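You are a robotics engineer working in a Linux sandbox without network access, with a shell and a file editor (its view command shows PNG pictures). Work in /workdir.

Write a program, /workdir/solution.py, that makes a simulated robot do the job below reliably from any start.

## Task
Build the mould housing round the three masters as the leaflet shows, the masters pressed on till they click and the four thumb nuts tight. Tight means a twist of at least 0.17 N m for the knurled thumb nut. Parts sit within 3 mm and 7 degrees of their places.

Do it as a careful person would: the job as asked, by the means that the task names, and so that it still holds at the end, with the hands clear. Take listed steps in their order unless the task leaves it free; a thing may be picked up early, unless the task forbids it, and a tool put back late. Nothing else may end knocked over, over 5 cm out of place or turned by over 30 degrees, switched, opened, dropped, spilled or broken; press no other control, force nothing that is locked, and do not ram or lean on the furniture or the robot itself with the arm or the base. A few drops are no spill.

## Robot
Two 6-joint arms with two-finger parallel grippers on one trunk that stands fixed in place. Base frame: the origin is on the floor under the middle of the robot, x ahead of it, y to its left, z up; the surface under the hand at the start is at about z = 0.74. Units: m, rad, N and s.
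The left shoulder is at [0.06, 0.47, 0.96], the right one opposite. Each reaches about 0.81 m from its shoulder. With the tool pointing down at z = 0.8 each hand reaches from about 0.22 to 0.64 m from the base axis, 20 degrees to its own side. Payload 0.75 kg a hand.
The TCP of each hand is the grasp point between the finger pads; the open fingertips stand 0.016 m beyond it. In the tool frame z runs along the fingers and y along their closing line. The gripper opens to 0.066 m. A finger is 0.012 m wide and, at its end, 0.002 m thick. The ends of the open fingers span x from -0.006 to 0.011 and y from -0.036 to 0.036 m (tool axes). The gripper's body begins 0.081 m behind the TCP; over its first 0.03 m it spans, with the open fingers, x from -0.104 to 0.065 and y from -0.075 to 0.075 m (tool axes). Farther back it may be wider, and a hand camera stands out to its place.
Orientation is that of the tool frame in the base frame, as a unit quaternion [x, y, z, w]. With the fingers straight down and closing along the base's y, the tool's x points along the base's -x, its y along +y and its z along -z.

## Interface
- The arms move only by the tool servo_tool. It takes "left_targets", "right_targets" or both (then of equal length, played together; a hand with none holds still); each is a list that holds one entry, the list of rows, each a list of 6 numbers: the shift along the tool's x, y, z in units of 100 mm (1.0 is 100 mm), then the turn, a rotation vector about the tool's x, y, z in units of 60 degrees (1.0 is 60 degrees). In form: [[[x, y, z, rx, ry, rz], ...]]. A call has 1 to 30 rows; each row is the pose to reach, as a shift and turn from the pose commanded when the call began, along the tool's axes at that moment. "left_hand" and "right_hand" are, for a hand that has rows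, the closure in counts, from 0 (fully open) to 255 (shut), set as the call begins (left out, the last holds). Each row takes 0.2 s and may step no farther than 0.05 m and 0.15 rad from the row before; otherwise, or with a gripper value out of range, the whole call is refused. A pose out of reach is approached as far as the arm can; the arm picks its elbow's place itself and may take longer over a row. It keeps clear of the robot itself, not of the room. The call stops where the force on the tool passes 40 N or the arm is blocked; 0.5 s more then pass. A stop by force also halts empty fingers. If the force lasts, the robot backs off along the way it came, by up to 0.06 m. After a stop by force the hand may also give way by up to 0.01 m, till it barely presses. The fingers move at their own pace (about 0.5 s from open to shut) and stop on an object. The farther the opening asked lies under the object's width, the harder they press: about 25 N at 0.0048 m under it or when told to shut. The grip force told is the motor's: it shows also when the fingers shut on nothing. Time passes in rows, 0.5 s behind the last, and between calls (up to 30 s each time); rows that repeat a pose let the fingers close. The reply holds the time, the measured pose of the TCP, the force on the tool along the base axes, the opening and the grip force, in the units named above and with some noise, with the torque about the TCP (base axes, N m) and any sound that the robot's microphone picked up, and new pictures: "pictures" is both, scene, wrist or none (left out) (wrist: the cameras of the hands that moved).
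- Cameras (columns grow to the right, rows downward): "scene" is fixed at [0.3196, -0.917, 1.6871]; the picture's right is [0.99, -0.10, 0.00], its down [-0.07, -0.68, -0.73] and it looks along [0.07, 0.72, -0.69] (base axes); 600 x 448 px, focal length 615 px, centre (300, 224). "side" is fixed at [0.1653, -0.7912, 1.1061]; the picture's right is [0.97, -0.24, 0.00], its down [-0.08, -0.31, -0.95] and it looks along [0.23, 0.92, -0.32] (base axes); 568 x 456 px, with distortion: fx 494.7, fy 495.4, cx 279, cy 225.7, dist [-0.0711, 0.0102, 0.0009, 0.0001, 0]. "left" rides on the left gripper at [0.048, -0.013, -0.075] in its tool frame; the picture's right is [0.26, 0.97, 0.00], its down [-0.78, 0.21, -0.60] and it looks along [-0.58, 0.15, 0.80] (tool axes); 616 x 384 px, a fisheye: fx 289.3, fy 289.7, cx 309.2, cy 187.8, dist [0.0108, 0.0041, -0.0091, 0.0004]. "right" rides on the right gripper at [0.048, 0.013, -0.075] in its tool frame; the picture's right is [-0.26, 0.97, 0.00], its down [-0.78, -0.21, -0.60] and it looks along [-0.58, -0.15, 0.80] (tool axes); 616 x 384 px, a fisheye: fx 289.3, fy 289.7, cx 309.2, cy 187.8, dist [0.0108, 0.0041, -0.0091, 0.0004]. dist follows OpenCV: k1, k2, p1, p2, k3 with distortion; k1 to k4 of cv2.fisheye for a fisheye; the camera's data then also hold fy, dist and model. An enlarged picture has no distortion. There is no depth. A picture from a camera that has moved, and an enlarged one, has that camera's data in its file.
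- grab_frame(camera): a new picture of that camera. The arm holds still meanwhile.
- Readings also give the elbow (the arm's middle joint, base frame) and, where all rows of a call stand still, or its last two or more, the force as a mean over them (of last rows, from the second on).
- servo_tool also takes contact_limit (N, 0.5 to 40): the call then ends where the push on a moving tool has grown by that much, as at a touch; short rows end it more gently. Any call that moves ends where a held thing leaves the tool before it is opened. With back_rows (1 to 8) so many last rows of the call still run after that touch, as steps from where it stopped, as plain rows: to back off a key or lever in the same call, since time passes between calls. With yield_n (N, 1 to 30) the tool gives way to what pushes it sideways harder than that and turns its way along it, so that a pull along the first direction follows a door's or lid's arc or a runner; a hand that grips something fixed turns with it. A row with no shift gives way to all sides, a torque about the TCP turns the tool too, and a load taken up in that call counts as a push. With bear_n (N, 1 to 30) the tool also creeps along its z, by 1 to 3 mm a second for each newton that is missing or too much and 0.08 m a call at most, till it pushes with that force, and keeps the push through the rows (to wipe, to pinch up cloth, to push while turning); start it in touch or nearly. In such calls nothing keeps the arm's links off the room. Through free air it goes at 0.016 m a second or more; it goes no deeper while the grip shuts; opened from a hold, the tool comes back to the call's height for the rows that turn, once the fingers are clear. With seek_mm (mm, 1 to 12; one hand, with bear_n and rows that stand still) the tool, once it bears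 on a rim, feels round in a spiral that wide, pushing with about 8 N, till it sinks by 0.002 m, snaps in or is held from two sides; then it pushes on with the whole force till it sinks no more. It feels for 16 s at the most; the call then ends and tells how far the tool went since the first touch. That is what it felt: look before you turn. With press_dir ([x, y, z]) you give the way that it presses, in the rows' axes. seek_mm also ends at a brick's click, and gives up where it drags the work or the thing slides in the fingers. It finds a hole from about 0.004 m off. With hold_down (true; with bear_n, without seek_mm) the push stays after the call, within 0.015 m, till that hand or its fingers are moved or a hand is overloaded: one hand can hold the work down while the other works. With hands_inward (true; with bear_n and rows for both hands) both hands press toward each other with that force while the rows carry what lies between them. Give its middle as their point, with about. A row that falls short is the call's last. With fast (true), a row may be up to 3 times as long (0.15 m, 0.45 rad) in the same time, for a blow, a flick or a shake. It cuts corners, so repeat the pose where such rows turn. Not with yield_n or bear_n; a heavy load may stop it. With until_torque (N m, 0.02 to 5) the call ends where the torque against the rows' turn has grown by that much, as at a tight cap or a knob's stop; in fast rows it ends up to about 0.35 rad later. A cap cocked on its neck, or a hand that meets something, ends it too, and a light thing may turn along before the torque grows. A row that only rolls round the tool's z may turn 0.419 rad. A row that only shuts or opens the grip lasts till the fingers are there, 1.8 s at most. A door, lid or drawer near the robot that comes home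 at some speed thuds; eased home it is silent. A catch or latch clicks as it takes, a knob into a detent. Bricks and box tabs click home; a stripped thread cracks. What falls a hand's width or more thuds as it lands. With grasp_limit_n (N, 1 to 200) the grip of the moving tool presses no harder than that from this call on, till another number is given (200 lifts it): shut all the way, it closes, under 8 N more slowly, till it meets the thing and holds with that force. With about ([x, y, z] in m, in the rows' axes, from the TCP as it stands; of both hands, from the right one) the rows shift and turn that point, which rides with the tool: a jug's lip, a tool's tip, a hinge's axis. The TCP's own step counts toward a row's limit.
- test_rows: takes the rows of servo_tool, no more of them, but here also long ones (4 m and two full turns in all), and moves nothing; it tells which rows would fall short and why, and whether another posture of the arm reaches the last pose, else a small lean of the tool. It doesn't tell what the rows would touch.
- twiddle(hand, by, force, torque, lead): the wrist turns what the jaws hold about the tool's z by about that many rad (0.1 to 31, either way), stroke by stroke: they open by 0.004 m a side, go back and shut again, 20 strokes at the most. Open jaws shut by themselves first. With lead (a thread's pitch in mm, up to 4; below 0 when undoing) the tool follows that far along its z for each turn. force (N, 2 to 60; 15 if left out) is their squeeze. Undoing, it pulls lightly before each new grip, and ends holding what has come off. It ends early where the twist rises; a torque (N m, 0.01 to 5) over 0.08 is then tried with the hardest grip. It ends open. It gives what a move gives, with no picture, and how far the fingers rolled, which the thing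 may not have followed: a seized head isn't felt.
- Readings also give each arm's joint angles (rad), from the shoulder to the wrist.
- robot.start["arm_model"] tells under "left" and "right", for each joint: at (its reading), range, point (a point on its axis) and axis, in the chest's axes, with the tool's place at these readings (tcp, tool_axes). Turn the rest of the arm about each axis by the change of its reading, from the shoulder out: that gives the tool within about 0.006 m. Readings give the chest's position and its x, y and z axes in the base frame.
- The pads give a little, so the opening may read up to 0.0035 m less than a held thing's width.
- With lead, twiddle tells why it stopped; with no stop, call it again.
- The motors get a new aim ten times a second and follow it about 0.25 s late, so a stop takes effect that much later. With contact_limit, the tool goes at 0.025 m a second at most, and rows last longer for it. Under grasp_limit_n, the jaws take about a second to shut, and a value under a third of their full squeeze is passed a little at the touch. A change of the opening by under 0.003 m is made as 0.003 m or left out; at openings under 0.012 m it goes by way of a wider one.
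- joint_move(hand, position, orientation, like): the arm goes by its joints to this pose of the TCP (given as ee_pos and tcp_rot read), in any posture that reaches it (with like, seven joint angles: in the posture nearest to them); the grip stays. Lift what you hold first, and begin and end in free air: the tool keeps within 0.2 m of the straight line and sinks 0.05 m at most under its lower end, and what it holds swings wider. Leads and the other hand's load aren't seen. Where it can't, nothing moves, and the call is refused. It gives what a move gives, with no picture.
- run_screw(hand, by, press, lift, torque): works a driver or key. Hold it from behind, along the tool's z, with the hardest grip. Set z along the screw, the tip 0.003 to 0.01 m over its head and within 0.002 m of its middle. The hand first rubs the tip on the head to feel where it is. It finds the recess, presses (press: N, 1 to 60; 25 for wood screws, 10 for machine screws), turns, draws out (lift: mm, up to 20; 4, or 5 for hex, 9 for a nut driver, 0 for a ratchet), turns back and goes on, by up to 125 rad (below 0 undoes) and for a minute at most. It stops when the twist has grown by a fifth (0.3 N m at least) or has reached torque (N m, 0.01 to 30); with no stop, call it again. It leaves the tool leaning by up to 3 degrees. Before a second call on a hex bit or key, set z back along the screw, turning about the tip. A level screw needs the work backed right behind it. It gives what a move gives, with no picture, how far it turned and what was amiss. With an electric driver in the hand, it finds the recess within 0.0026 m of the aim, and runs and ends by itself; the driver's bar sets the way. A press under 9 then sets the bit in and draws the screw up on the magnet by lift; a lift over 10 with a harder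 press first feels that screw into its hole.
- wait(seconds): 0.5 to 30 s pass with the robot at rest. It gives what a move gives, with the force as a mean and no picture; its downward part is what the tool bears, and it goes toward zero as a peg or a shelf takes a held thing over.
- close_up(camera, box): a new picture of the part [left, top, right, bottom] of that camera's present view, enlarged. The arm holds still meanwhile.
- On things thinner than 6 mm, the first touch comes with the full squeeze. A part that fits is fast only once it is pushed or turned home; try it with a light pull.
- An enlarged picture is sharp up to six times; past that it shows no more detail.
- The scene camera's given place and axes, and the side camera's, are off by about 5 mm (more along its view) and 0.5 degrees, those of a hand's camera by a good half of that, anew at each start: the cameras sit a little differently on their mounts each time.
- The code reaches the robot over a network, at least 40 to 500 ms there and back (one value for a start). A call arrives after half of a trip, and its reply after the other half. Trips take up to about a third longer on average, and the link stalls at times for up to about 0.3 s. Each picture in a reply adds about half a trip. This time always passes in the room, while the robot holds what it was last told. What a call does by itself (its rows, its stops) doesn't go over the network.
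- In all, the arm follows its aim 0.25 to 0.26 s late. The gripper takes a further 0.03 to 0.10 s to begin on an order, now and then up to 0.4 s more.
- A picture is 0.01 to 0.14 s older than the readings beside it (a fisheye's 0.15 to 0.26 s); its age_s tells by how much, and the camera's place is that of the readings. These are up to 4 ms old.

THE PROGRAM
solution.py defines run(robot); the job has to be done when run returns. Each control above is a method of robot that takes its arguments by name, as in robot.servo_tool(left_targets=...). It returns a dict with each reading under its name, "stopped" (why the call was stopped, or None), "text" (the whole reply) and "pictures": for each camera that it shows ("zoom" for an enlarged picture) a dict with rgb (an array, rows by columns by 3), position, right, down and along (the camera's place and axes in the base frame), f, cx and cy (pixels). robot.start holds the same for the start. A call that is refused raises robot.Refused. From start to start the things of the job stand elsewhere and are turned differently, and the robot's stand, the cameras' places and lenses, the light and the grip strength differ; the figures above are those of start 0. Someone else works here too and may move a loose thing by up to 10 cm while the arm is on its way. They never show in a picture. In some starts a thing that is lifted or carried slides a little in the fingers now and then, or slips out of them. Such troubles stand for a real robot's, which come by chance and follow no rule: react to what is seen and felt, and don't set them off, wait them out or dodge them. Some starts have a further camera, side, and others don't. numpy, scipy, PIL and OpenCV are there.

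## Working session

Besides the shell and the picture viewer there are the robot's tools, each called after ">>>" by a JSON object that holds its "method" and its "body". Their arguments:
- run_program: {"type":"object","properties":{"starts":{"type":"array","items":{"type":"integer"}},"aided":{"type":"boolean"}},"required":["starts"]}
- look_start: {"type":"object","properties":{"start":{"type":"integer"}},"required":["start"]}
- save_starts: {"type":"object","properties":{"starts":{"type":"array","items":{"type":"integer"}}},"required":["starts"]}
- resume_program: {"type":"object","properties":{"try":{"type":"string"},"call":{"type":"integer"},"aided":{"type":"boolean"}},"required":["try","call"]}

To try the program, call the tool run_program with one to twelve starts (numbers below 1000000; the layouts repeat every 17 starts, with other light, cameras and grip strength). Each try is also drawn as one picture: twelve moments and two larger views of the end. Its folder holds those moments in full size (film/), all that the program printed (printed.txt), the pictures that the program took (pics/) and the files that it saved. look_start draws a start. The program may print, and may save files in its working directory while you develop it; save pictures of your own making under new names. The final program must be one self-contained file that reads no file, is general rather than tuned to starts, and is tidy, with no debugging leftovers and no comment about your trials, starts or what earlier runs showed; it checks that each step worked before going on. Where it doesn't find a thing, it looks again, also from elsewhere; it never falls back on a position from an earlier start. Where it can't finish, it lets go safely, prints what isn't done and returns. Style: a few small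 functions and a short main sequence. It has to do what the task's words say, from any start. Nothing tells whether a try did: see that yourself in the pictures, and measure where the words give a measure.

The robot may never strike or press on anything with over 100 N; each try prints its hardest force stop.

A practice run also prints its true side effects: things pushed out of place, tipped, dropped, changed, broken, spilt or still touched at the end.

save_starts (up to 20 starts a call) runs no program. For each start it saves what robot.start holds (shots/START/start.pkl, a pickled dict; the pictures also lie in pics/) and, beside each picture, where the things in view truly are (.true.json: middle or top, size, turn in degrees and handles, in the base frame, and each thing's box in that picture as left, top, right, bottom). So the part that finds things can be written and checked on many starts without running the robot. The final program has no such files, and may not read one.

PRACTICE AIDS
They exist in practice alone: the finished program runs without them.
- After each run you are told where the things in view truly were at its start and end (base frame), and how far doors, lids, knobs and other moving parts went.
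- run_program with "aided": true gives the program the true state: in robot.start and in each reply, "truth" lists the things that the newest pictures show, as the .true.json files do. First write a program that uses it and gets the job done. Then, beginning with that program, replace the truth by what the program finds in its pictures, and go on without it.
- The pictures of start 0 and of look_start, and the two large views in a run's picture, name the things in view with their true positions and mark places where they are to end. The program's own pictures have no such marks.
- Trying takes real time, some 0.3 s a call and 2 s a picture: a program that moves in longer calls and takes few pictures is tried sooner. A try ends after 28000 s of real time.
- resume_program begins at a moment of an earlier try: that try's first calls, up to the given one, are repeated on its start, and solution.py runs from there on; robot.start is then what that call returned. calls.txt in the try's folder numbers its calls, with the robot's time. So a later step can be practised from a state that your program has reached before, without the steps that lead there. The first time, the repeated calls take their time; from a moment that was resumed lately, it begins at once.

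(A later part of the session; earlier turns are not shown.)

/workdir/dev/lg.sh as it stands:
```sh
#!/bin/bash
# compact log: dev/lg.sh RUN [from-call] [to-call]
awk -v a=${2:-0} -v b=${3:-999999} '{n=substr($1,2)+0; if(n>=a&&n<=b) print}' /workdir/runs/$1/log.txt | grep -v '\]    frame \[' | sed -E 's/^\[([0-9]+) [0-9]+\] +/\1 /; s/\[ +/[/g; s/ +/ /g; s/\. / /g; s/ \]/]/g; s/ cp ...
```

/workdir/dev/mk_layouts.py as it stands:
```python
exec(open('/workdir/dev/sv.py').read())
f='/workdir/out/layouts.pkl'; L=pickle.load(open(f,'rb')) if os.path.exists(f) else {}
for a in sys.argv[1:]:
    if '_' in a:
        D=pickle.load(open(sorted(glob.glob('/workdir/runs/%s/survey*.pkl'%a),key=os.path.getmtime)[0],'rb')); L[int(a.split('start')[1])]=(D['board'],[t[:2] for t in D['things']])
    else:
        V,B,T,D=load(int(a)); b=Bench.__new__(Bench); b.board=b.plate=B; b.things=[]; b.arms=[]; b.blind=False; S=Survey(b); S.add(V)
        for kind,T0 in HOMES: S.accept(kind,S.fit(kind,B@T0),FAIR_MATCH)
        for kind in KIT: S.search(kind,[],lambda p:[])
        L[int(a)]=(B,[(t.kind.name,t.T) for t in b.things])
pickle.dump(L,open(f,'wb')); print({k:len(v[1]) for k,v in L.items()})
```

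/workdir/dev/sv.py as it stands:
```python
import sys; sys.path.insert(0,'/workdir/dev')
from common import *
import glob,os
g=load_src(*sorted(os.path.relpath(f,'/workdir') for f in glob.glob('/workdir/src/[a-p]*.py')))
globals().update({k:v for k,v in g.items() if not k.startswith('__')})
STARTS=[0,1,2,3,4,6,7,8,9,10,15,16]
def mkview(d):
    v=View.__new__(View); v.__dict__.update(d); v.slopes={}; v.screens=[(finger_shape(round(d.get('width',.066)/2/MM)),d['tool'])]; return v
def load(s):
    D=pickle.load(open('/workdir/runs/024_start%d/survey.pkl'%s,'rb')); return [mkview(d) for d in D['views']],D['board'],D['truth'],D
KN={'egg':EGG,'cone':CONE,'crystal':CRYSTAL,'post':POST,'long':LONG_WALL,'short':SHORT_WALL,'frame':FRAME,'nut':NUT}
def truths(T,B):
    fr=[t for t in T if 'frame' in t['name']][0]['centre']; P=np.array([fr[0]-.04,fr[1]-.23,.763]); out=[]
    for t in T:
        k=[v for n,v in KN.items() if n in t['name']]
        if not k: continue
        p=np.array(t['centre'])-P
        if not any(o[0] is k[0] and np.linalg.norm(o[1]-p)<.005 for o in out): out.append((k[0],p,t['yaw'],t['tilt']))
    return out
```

```bash
cd /workdir; python3 dev/mk_layouts.py 028_start22 028_start29 028_start30 028_start31 >/dev/null; for s in 22 29 30 31; do echo "== $s"; dev/lg.sh 028_start$s | grep -E ' plate \[|=== slot' | sed -E 's/^[0-9]+ [0-9]+ plate//; s/ sup.*//; s/^([0-9]+) === slot/| \1/' | tr '\n' ' '; echo; done; dev/lg.sh 028_start29 | awk '/slot 11/,0' | head -60
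```

```text
== 22
95 plate [471.8 37.3 762.4 0 0 -0.5] res 0.82 | 95 0 egg  [-0.4 -0.2 0 0 -0.1] | 173 1 crystal  [-0.2 -0.1 0 0 0.1] | 272 2 cone  [-0.2 0.2 -0 0 -0] | 337 3 post  [-0.2 0.2 -0 0 -0] | 399 4 post  [-0.2 0.5 -0 0 0.1] | 457 5 post  [0.4 -0 -0 0 -0] | 514 6 post  [0 -0.3 -0 0 -0] | 565 7 long wall  [-0.5 -0.2 -0 0 0.1] | 618 8 long wall  [-0.5 -0.2 -0 0 0.1] | 670 9 short wall  [0.2 -0.2 -0 0 0] | 739 10 short wall  [-0.1 0.4 -0 0 0]  [0 -0.1 -0 0 -0.1] | 849 11 frame  [0 -0.1 -0 0 -0.1] | 900 12 nut  [0.2 -0.9 -0 0 -0.2] | 1106 13 nut  [-1 -8 -0 0 -1.9] | 1236 14 nut  [-0.9 -7.4 -0 0 -2.6]  [-2.7 -6.8 -0 0 -3.5]  [-2.4 -7.3 -0 0 -3.5]  [-2.5 -7.2 -0 0 -3.7] 
== 29
70 plate [472.8 83.5 762.9 0 0 -0.2] res 1.37 | 70 0 egg  [0.2 0 -0 0 0.2] | 204 1 crystal  [0 0.6 -0 0 0.1] | 273 2 cone  [-0.2 0.3 -0 0 0.1]  [0.4 0.2 -0 0 -0.2]  [-1.1 1.4 -0 0 -0.3] | 423 3 post  [-0.7 0.1 -0 0 -0.2] | 474 4 post  [0.8 0.3 -0 0 -0.2] | 527 5 post  [-0.4 0.7 -0 0 -0.2] | 579 6 post  [0.6 1 -0 0 -0.2] | 628 7 long wall  [0.9 0.2 -0 0 -0.3] | 703 8 long wall  [0.9 0.2 -0 0 -0.3] | 763 9 short wall  [1.5 -0.7 -0 0 -0.2]  [1.4 -0.8 -0 0 -0.2] | 843 10 short wall  [0.4 -0.1 -0 0 -0.3] | 901 11 frame  [0.4 -0.1 -0 0 -0.3] | 954 12 nut  [-0.1 -0.9 -0 0 -0.3] 
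== 30
75 plate [476.8 36.3 762.6 0 0 -0.7] res 0.74 | 75 0 egg  [0.1 0 0 0 -0.1] | 206 1 crystal  [0.2 0.4 -0 0 -0.1] | 296 2 cone  [0.3 -0.1 -0 0 0] | 428 3 post  [0 0.1 -0 0 -0] | 486 4 post  [-0.1 0.9 -0 0 -0.1] | 543 5 post  [0.2 0.1 -0 0 -0.1] | 596 6 post  [-0.2 0.1 -0 0 -0.3] | 650 7 long wall  [0.1 0 -0 0 0.1] | 704 8 long wall  [0.1 0 -0 0 0.1] | 765 9 short wall  [0.1 0.1 -0 0 -0.1] | 836 10 short wall  [0.6 -0.2 -0 0 -0] | 896 11 frame  [0.6 -0.2 -0 0 -0] | 940 12 nut  [0 -0.4 -0 0 0] | 1121 13 nut  [-13.7 -13.9 -0 0 0] 
== 31
71 plate [471.4 91.1 762.5 0 0 0.1] res 0.84 | 71 0 egg  [-0.4 -0.3 0 0 0] | 176 1 crystal  [-0.2 0.5 0 0 0.2]  [-1.5 0.9 0 0 0.3] | 261 2 cone  [-1.2 0.6 0 0 0.3] | 351 3 post  [-0.5 0.6 0 0 0.3] | 403 4 post  [-2 1 0 0 0.4] | 463 5 post  [-1.3 0.4 0 0 0.3] | 515 6 post  [-0.2 -0.6 0 0 0.5] | 566 7 long wall  [-0.2 0.3 0 0 0.4]  [-0.3 -0.3 0 0 0.3]  [0.1 -0.3 0 0 0.5] | 729 8 long wall  [0.1 -0.3 0 0 0.5] | 792 9 short wall  [0.1 -0.2 0 0 0.3] | 844 10 short wall  [0 0.4 0 0 0.5]  [-0.2 -0.4 0 0 0.5] | 949 11 frame  [-0.2 -0.4 0 0 0.5] | 999 12 nut  [0.9 -0.7 0 0 0.6] | 1237 13 nut  [-56.7 0.1 0 0 0.6] 
901 === slot 11 frame
901 plan frame [41 230 3 0 0.] cost 1.5 left angle 0 w 24
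905 80 frame fit [41.1 230.4 3.8 0.2 0.1] sup 0.60 342 change [-0.1 0.1 0.8 0.1 -0.2 0.1]
916 81 frame held fit [39 230.4 37.2 0.3 -180] sup 0.51 316 change [0.1 -0.2 0.4 0.3 0.4 -0]
916 seat left lean 0 [0 0 48.]
918 82 frame held fit [-2.6 -2.7 73.7 2.1 179.7] sup 0.66 367 change [0.1 -0.1 -4.9 -0 -1.7 0.2]
919 83 plate [0.4 -0.1 -0 0 -0.3] sup 0.00 0
932 gate h 15.5 stray 0.38 load -1.1 w 23.1
948 end h 0.2 stray 1.13 load 5.6 w 23.1
954 84 frame fit [1.2 -0.6 47.6 0.3 179.7] sup 0.76 392 change [-0.8 0.5 -0.4 -0.2 -0.2 -0]
954 === slot 12 nut
954 plan nut [-75 216 -4 0 -106.] cost 2.0 left angle 30 w 25
957 85 nut fit [-75.2 214.2 -4.1 0.5 -104.7] sup 0.73 88 change [1.5 0.8 -0.5 0.4 -0.1 1.4]
968 86 nut held fit [-76.2 214.1 29.7 0.5 60.7] sup 0.76 64 change [0.6 -0.3 -0.2 -0.2 -1.2 -0]
968 seat left lean 29 [45 -75 62.1]
970 87 nut held fit [46.8 -73.5 82.3 0.3 -44.8] sup 0.81 63 change [0.4 0 -0.4 -0.2 0.1 0]
971 88 plate [-0.1 -0.9 -0 0 -0.3] sup 0.72 93
982 gate h 1.2 stray 0.72 load 1.6 w 23.7
989 end h -0.1 stray 1.21 load 5.9 w 23.7
996 89 nut fit [45 -77.5 62.5 0.2 -45.8] sup 0.69 88 change [1.3 -0.6 0.4 0 -0.2 -0.5]
998 90 nut fit [44.1 -76.7 62.6 0.1 -45.8] sup 0.74 88 change [-1.2 -0.1 0.1 -0 0.1 -0]
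1020 91 nut fit [44 -76.3 61.2 0.1 -45.8] sup 0.77 88 change [-0.4 0.2 -0.3 -0 0 0]
1024 WRENCH -0.028 0.06 0.07 0.05 0.05 turned 504 left 14 lean 30
1041 92 nut fit [34.9 -76.8 60.5 0 -45.8] sup 0.74 88 change [-5.9 -6.9 0.4 0 0.1 -0]
1062 93 nut fit [31.6 -77.6 58.7 0.1 -45.8] sup 0.02 88 change [-1.8 -2.9 -0.4 0 -0 0]
1062 TROUBLE look:1753 < regrip:1769 < stroke:1790 < screw_down:1820 the nut is not seen on its stud
1095 STOCK 12 views; missing []
1095 nut [8, -324, -5, 0, 5]; nut [-193, -161, -11, 55, -176]; nut [-178, -231, -5, 0, 1]
1097 94 nut fit [34.8 -78.8 59.3 0 -45.8] sup 0.03 88 change [1.3 -1.4 0.1 0 -0 0]
1097 TROUBLE look:1753 < __init__:1738 < screw_down:1813 the nut is not seen on its stud
1130 STOCK 12 views; missing []
1130 nut [8, -324, -5, 0, 7]; nut [-193, -162, -11, 55, -178]; nut [-177, -231, -5, 0, 2]
1132 95 nut fit [35.4 -78 59.2 0 -45.8] sup 0.02 88 change [1.1 -0.5 0.1 -0 0 0]
1132 TROUBLE look:1753 < __init__:1738 < screw_down:1813 the nut is not seen on its stud
1165 STOCK 12 views; missing []
1165 nut [8, -324, -5, 0, 6]; nut [-193, -162, -12, 55, -177]; nut [-178, -231, -5, 0, 3]
1167 96 nut fit [36.5 -77 59.3 0 -45.8] sup 0.02 88 change [1.2 1 0.1 -0 0 -0]
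1167 TROUBLE look:1753 < __init__:1738 < screw_down:1813 the nut is not seen on its stud
1200 STOCK 12 views; missing []
1200 nut [7, -324, -5, 0, 11]; nut [-193, -161, -11, 55, -176]; nut [-178, -230, -5, 0, 4]
1202 97 nut fit [35.3 -77.1 59.2 0 -45.8] sup 0.03 88 change [0.4 0.1 0.1 0 -0 -0]
1202 TROUBLE look:1753 < __init__:1738 < screw_down:1813 the nut is not seen on its stud
1202 GAVE UP too many mishaps
```

```bash
cd /workdir; f(){ awk -v a=$2 -v b=$3 '{n=substr($1,2)+0; if(n>=a&&n<=b) print}' runs/028_start$1/steps.txt | sed -E 's/\[ +/[/g; s/ +/ /g; s/\. / /g' | cut -c1-90; }; f 29 1003 1062; for s in 22 30 31; do echo == $s; dev/lg.sh 028_start$s | awk '/slot 12/,0' | grep -E 'WRENCH|nut fit|TROUBLE|slot' | sed -E 's/ change.*//; s/ nut fit//' | head -44 | cut -c1-100; done
```

```text
[1003] l dz -2.2 h 0.1 miss [-0.1 -0.8] rot [-0.2 0.1 -0.4] load 3.1 w 37.6
[1004] regrip h -0.8 stray 1.02 load 0.6 w 37.6
[1005] turn 49 [0.4 0.5 -0.7] tw 0.07 w 23.7
[1006] turn 97 [0.9 0.3 -0.6] tw 0.18 w 23.5
[1007] regrip h -0.4 stray 0.84 load 0.2 w 38.5
[1008] turn 146 [0.2 -0.2 -0.4] tw 0.06 w 23.8
[1009] turn 195 [0.3 -0.1 0.1] tw 0.17 w 23.8
[1010] regrip h 0.3 stray 1.43 load 0.9 w 37.8
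[1011] turn 244 [1 -0.3 0.3] tw 0.10 w 23.7
[1012] turn 292 [-0.9 -1.2 0.6] tw 0.15 w 23.7
[1013] regrip h 1.0 stray 1.40 load 1.1 w 37.6
[1014] turn 341 [0.2 -0.1 1 ] tw 0.12 w 22.4
[1015] turn 390 [0.2 -0.4 1.1] tw 0.16 w 22.2
[1016] regrip h -0.1 stray 0.69 load 1.2 w 38.2
[1017] turn 439 [-0.3 0.7 -0.2] tw 0.06 w 22.4
[1018] turn 487 [0.5 0.5 -0.1] tw 0.23 w 22.2
[1020] regrip h -2.2 stray 0.69 load -0.5 w 38.2
[1021] turn 492 [-0.3 0.3 -2.1] tw 0.06 w 23.5
[1022] turn 496 [-0.4 0.4 -2 ] tw 0.07 w 23.5
[1023] turn 500 [-2.1 -0.7 -2 ] tw 0.05 w 23.5
[1024] turn 504 [-4.1 -1.8 -2.1] tw 0.05 w 23.4
[1025] regrip h -0.4 stray 0.30 load 1.3 w 38.4
[1026] turn 553 [-1.5 -3.3 -0.2] tw 0.15 w 23.7
[1027] turn 601 [-5.1 -4.5 -0.2] tw 0.06 w 23.5
[1028] regrip h 0.1 stray 1.27 load 0.9 w 37.4
[1029] turn 650 [-1.7 -4.2 0.3] tw 0.16 w 22.1
[1030] turn 699 [-5.9 -5.6 0.7] tw 0.06 w 22.1
[1031] regrip h -0.7 stray 1.04 load 1.0 w 38.1
[1032] turn 748 [-2.2 -4.6 -0.4] tw 0.16 w 22.1
[1033] turn 796 [-7.4 -6.2 0 ] tw 0.04 w 22.1
[1034] regrip h -0.1 stray 0.57 load 0.2 w 38.1
[1035] turn 845 [-2.3 -5 0.5] tw 0.13 w 22.4
[1036] turn 894 [-8.1 -6.8 0.3] tw -0.01 w 22.4
[1037] regrip h -0.1 stray 1.09 load 1.4 w 38.4
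[1038] turn 943 [-2.8 -5.5 -0 ] tw 0.15 w 22.2
[1039] turn 991 [-9.7 -7.6 0.1] tw -0.05 w 22.2
[1041] regrip h -0.2 stray 9.50 load 0.9 w 38.2
[1042] l dz 0.0 h -1.7 miss [5.2 0.4] rot [0 1.2 0.4] load 0.2 w 38.2
[1043] l dz 0.0 h -3.8 miss [1.5 -0.2] rot [0.2 2.1 0.6] load 1.2 w 38.2
[1044] turn 1040 [-0.1 -2.1 -3.6] tw 0.09 w 22.4
[1045] turn 1089 [-7.4 -4 -3.4] tw 0.04 w 22.4
[1046] regrip h -0.1 stray 0.40 load 0.8 w 38.2
[1047] turn 1138 [-3 -6 0.] tw 0.15 w 22.4
[1048] turn 1186 [-9.7 -7.6 -0.2] tw -0.07 w 22.2
[1049] regrip h 0.1 stray 0.12 load 1.3 w 38.2
[1050] turn 1235 [-3 -7.2 0.5] tw 0.11 w 22.5
[1051] turn 1284 [-13.1 -9.2 0.3] tw 0.01 w 22.4
[1052] regrip h 0.1 stray 0.29 load 1.9 w 38.4
[1053] turn 1333 [2.7 -2.6 5.3] tw 0.07 w 0.0
[1054] turn 1381 [-0.1 1.2 0.3] tw 0.15 w 0.0
[1055] regrip h -0.2 stray 0.42 load 1.0 w 38.0
[1056] turn 1430 [0.9 0.1 0.1] tw 0.04 w 0.0
[1057] turn 1479 [0.3 1.3 -0.6] tw 0.18 w 0.0
[1058] regrip h -0.0 stray 1.85 load 0.7 w 38.0
[1059] turn 1528 [0.5 -0.5 -1.9] tw 0.06 w 0.0
[1060] turn 1576 [0.6 0.7 -0.8] tw 0.17 w 0.0
== 22
900 === slot 12 nut
904 73 [-55.2 -327.5 -5.3 0.5 3.5] sup 0.60 88
940 77 [42.1 -78.8 62.2 0 44.7] sup 0.64 88
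942 78 [41.6 -78.6 62.5 0.2 44.7] sup 0.68 89
951 79 [41.6 -78.5 62 0.3 44.7] sup 0.72 88
959 WRENCH 0.031 0.11 0.09 0.12 0.13 turned 144 right 18 lean 30
967 80 [41.5 -78.8 61.5 0.4 44.7] sup 0.72 88
971 WRENCH -0.004 0.05 0.09 0.06 0.10 turned 416 right 18 lean 30
973 81 [40.9 -80.2 61.8 0.3 44.7] sup 0.71 89
981 82 [40.7 -79.9 61.1 0.3 44.7] sup 0.70 88
988 WRENCH 0.024 0.08 0.11 0.10 0.13 turned 687 right 18 lean 30
996 83 [40.9 -80 60.4 0.4 44.7] sup 0.73 88
1001 WRENCH 0.015 0.08 0.07 0.13 0.09 turned 958 right 18 lean 30
1003 84 [41.8 -80.5 60.3 0.2 44.7] sup 0.73 88
1007 85 [41.4 -79.9 59.8 0.4 44.7] sup 0.72 88
1013 WRENCH 0.004 0.06 0.08 0.08 0.09 turned 1102 right 18 lean 30
1028 86 [43.3 -80.8 58.7 0.3 44.7] sup 0.71 88
1032 87 [42.4 -80.7 58.6 0.4 44.7] sup 0.70 88
1038 WRENCH 0.032 0.13 0.02 0.09 0.10 turned 1756 right 18 lean 30
1042 88 [41.8 -81.3 58.6 0.4 44.7] sup 0.74 88
1046 WRENCH 0.026 0.09 0.06 0.09 0.13 turned 1798 right 18 lean 30
1050 89 [41.5 -82.5 58.6 0.4 44.7] sup 0.74 88
1054 WRENCH 0.017 0.09 0.10 0.05 0.10 turned 1840 right 18 lean 30
1056 90 [41.1 -83.7 58.5 0.3 44.7] sup 0.71 89
1073 91 [41.4 -83.3 58 0.3 44.7] sup 0.74 88
1077 WRENCH 0.097 0.02 0.11 0.20 0.24 turned 2137 right 18 lean 30
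1079 92 [40 -84.6 57.8 0.3 44.7] sup 0.73 88
1086 WRENCH 0.046 0.13 0.11 0.01 0.15 turned 2154 right 18 lean 30
1091 93 [40.5 -84.1 57.4 0.5 44.7] sup 0.71 88
1095 WRENCH 0.207 0.37 0.19 0.25 0.26 turned 2196 right 18 lean 30
1097 94 [39.9 -84.7 57.6 0.5 44.7] sup 0.71 88
1103 WRENCH 0.202 0.33 0.24 0.24 0.29 turned 2212 right 18 lean 30
1106 95 [38.9 -85.5 58.5 0.5 44.7] sup 0.73 88
1106 === slot 13 nut
1109 96 [-155.1 -62 -3.7 0.3 2.4] sup 0.69 88
1146 100 [45.6 66.5 62.3 0.1 -46.7] sup 0.55 88
1148 101 [45.3 66.1 63.1 0.1 -46.7] sup 0.65 87
1182 102 [45.3 66.9 59.5 0.3 -46.7] sup 0.57 87
1212 103 [44.4 67.7 57.3 0.2 -46.7] sup 0.59 87
1223 WRENCH 0.287 0.36 0.19 0.39 0.37 turned 2207 left 37 lean 0
1225 104 [47.8 65.4 57.5 0.3 -46.7] sup 0.62 87
1233 WRENCH 0.389 0.45 0.52 0.46 0.44 turned 2223 left 37 lean 0
1236 105 [47.6 65.5 58.5 0.3 -46.7] sup 0.63 88
1236 === slot 14 nut
== 30
940 === slot 12 nut
943 83 [-35.7 -355.7 -16.1 0.7 -107.5] sup 0.72 88
985 87 [42.6 -76.8 62.3 0 44.6] sup 0.60 88
987 88 [42.2 -77.2 62.6 0.3 44.6] sup 0.68 89
1008 89 [40.6 -82.5 61.6 0.1 44.6] sup 0.72 88
1020 90 [39.2 -84.2 60.4 0.3 44.6] sup 0.71 89
1027 WRENCH 0.021 0.09 0.07 0.11 0.13 turned 1036 right 18 lean 30
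1035 91 [39.5 -84.7 59.7 0.2 44.6] sup 0.70 88
1039 92 [38.9 -84 59.4 0.4 44.6] sup 0.70 89
1046 WRENCH -0.001 0.08 0.06 0.10 0.08 turned 1435 right 18 lean 30
1066 93 [39.1 -84.8 58.6 0.3 44.6] sup 0.68 88
1074 94 [38.5 -84.7 58.2 0.5 44.6] sup 0.71 89
1078 WRENCH 0.055 0.11 0.14 0.13 0.16 turned 2089 right 18 lean 30
1082 95 [37.1 -85.6 57.8 0.6 44.6] sup 0.70 89
1087 WRENCH 0.117 0.10 -0.04 0.21 0.31 turned 2131 right 18 lean 30
1089 96 [34.2 -87 58.1 0.6 44.6] sup 0.71 89
1095 WRENCH 0.029 0.09 -0.05 -0.01 0.28 turned 2148 right 18 lean 30
1100 97 [33.5 -88.2 57.8 0.7 44.6] sup 0.70 89
1106 WRENCH 0.191 0.31 0.23 0.22 0.30 turned 2215 right 18 lean 30
1108 98 [32.3 -88.8 58.1 0.7 44.6] sup 0.70 89
1112 WRENCH 0.201 0.27 0.28 0.31 0.18 turned 2232 right 18 lean 30
1114 99 [30.9 -89.6 58.1 0.6 44.6] sup 0.72 89
1118 WRENCH 0.209 0.32 0.28 0.29 0.22 turned 2248 right 18 lean 30
1121 100 [29.3 -90.1 58.6 0.7 44.6] sup 0.70 88
1121 === slot 13 nut
1125 101 [-143.1 162.8 -5 0.3 -106.7] sup 0.69 88
1170 105 [29.3 61.2 61.8 0.2 -45.2] sup 0.49 88
1172 106 [31 59.6 59.9 0.2 -45.2] sup 0.65 87
1205 107 [33 63.4 58.2 0.2 -45.2] sup 0.40 87
1272 108 [32.9 64.4 57.5 0.2 -45.2] sup 0.02 88
1272 TROUBLE look:1753 < regrip:1769 < stroke:1790 < screw_down:1820 the nut is not seen on its stud
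1307 109 [32.1 62.4 57.5 0.2 -45.2] sup 0.02 87
1307 TROUBLE look:1753 < __init__:1738 < screw_down:1813 the nut is not seen on its stud
1342 110 [32.8 62.2 57.5 0.1 -45.2] sup 0.02 87
1342 TROUBLE look:1753 < __init__:1738 < screw_down:1813 the nut is not seen on its stud
1377 111 [33.3 62.1 57.5 0.2 -45.2] sup 0.02 87
1377 TROUBLE look:1753 < __init__:1738 < screw_down:1813 the nut is not seen on its stud
1412 112 [31.9 62.6 57.5 0.1 -45.2] sup 0.02 87
1412 TROUBLE look:1753 < __init__:1738 < screw_down:1813 the nut is not seen on its stud
== 31
999 === slot 12 nut
1001 83 [-173.4 -60.8 -4 0.6 2.8] sup 0.71 88
1015 TROUBLE travel:1044 < bring:1596 < insert:1648 < carry:1902 < seat:1924 the left arm was stoppe
1052 85 [-151.1 -65.6 -3.7 0.8 -56.2] sup 0.70 88
1085 89 [46.2 -75.3 62.5 0.2 -45] sup 0.64 88
1087 90 [45.9 -74.9 63.3 0.2 -45] sup 0.67 88
1109 91 [40.8 -75.3 62 0 -45] sup 0.72 88
1130 92 [30.5 -74.9 60.2 0.4 -45] sup 0.69 88
1141 93 [20.1 -74.8 60.1 0.4 -45] sup 0.67 80
1147 WRENCH 0.005 0.07 0.06 0.05 0.09 turned 1434 left 15 lean 30
1155 94 [10.3 -74.3 60.1 0.5 -45] sup 0.69 88
1169 95 [-0 -73.8 59.3 0.4 -45] sup 0.62 82
1175 WRENCH 0.019 0.08 0.10 0.06 0.07 turned 1923 left 15 lean 30
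1187 96 [-8.2 -74.2 59.1 0.6 -45] sup 0.70 88
1199 97 [-11 -74.6 58.2 0.6 -45] sup 0.64 89
1205 WRENCH 0.198 0.30 0.31 0.17 0.09 turned 2333 left 15 lean 30
1207 98 [-11 -74.3 58.2 0.6 -45] sup 0.63 89
1213 WRENCH 0.165 0.26 0.26 0.17 0.17 turned 2350 left 15 lean 30
1215 99 [-11.4 -74.7 58.2 0.5 -45] sup 0.62 89
1220 WRENCH 0.209 0.30 0.32 0.15 0.21 turned 2366 left 15 lean 30
1222 100 [-11.9 -74.7 58.3 0.4 -45] sup 0.63 89
1228 WRENCH 0.190 0.27 0.28 0.22 0.17 turned 2383 left 15 lean 30
1230 101 [-12.1 -74.6 58.5 0.3 -45] sup 0.63 89
1234 WRENCH 0.243 0.35 0.30 0.27 0.25 turned 2399 left 15 lean 30
1237 102 [-11.8 -74.5 58.7 0.2 -45] sup 0.69 88
1237 === slot 13 nut
1241 103 [-105.5 -379.6 -16.5 0 1.7] sup 0.00 88
1241 TROUBLE sight_lying:1525 < pick:1568 < carry:1895 < seat:1924 the nut is not where it was
1278 104 [-163.2 -385.7 -16.7 1.2 136.9] sup 0.57 88
1304 107 [-163.9 -13.3 -3.1 0.7 59.8] sup 0.68 88
1309 108 [-163.2 -15.4 -3.4 0.3 59.5] sup 0.60 87
1346 112 [-12.3 74.8 61.9 0 90.4] sup 0.54 86
1348 113 [-13.3 76.5 60.4 0.1 90.4] sup 0.62 87
1380 114 [-12 76 58 0 90.4] sup 0.62 86
1442 115 [-10 76.6 58.6 0.1 90.4] sup 0.61 87
1456 116 [-8.3 78.1 58.5 0.1 90.4] sup 0.57 87
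1456 TROUBLE screw_down:1826 the nut does not get tight
1492 117 [-9 77.9 59 0.1 90.4] sup 0.66 87
1525 118 [-9.6 77.9 58.6 0.1 90.4] sup 0.62 87
1586 119 [-8.7 78.3 58.1 0.2 90.4] sup 0.59 87
1598 120 [-8 78.4 58.2 0.1 90.4] sup 0.55 87
1598 TROUBLE screw_down:1826 the nut does not get tight
1634 121 [-8.5 78.5 58.7 0.1 90.4] sup 0.63 87
1668 122 [-8.5 78.5 58.5 0.2 90.4] sup 0.59 87
```

```bash
cd /workdir && wc -l src/*.py exp/lib.py && cat mk.sh mkx.sh && ls runs | tail -20
```

```text
   115 src/a_math.py
   132 src/ba_shapes.py
   142 src/bb_kit.py
   212 src/c_vision.py
   176 src/d_arm.py
    95 src/e_calib.py
    88 src/f_scene.py
   152 src/g_bench.py
   181 src/h_plan.py
   140 src/i_find.py
   260 src/j_hands.py
   133 src/k_nuts.py
   174 src/m_main.py
    96 exp/lib.py
  2096 total
#!/bin/bash
# ./mk.sh ["python statements appended"]
cd /workdir; cat src/[a-p]*.py exp/lib.py > solution.py; echo "$1" >> solution.py; python3 -m py_compile solution.py && echo built
#!/bin/bash
# ./mkx.sh exp/file.py ["python statements appended"]
cd /workdir; cat src/[a-p]*.py exp/lib.py $1 > solution.py; echo "$2" >> solution.py; python3 -m py_compile solution.py && echo built
024_start3
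024_start4
024_start6
024_start7
024_start8
024_start9
025_start0
025_start10
025_start11
025_start16
025_start3
025_start8
026_start0
027_start8
028_start19
028_start22
028_start27
028_start29
028_start30
028_start31
```

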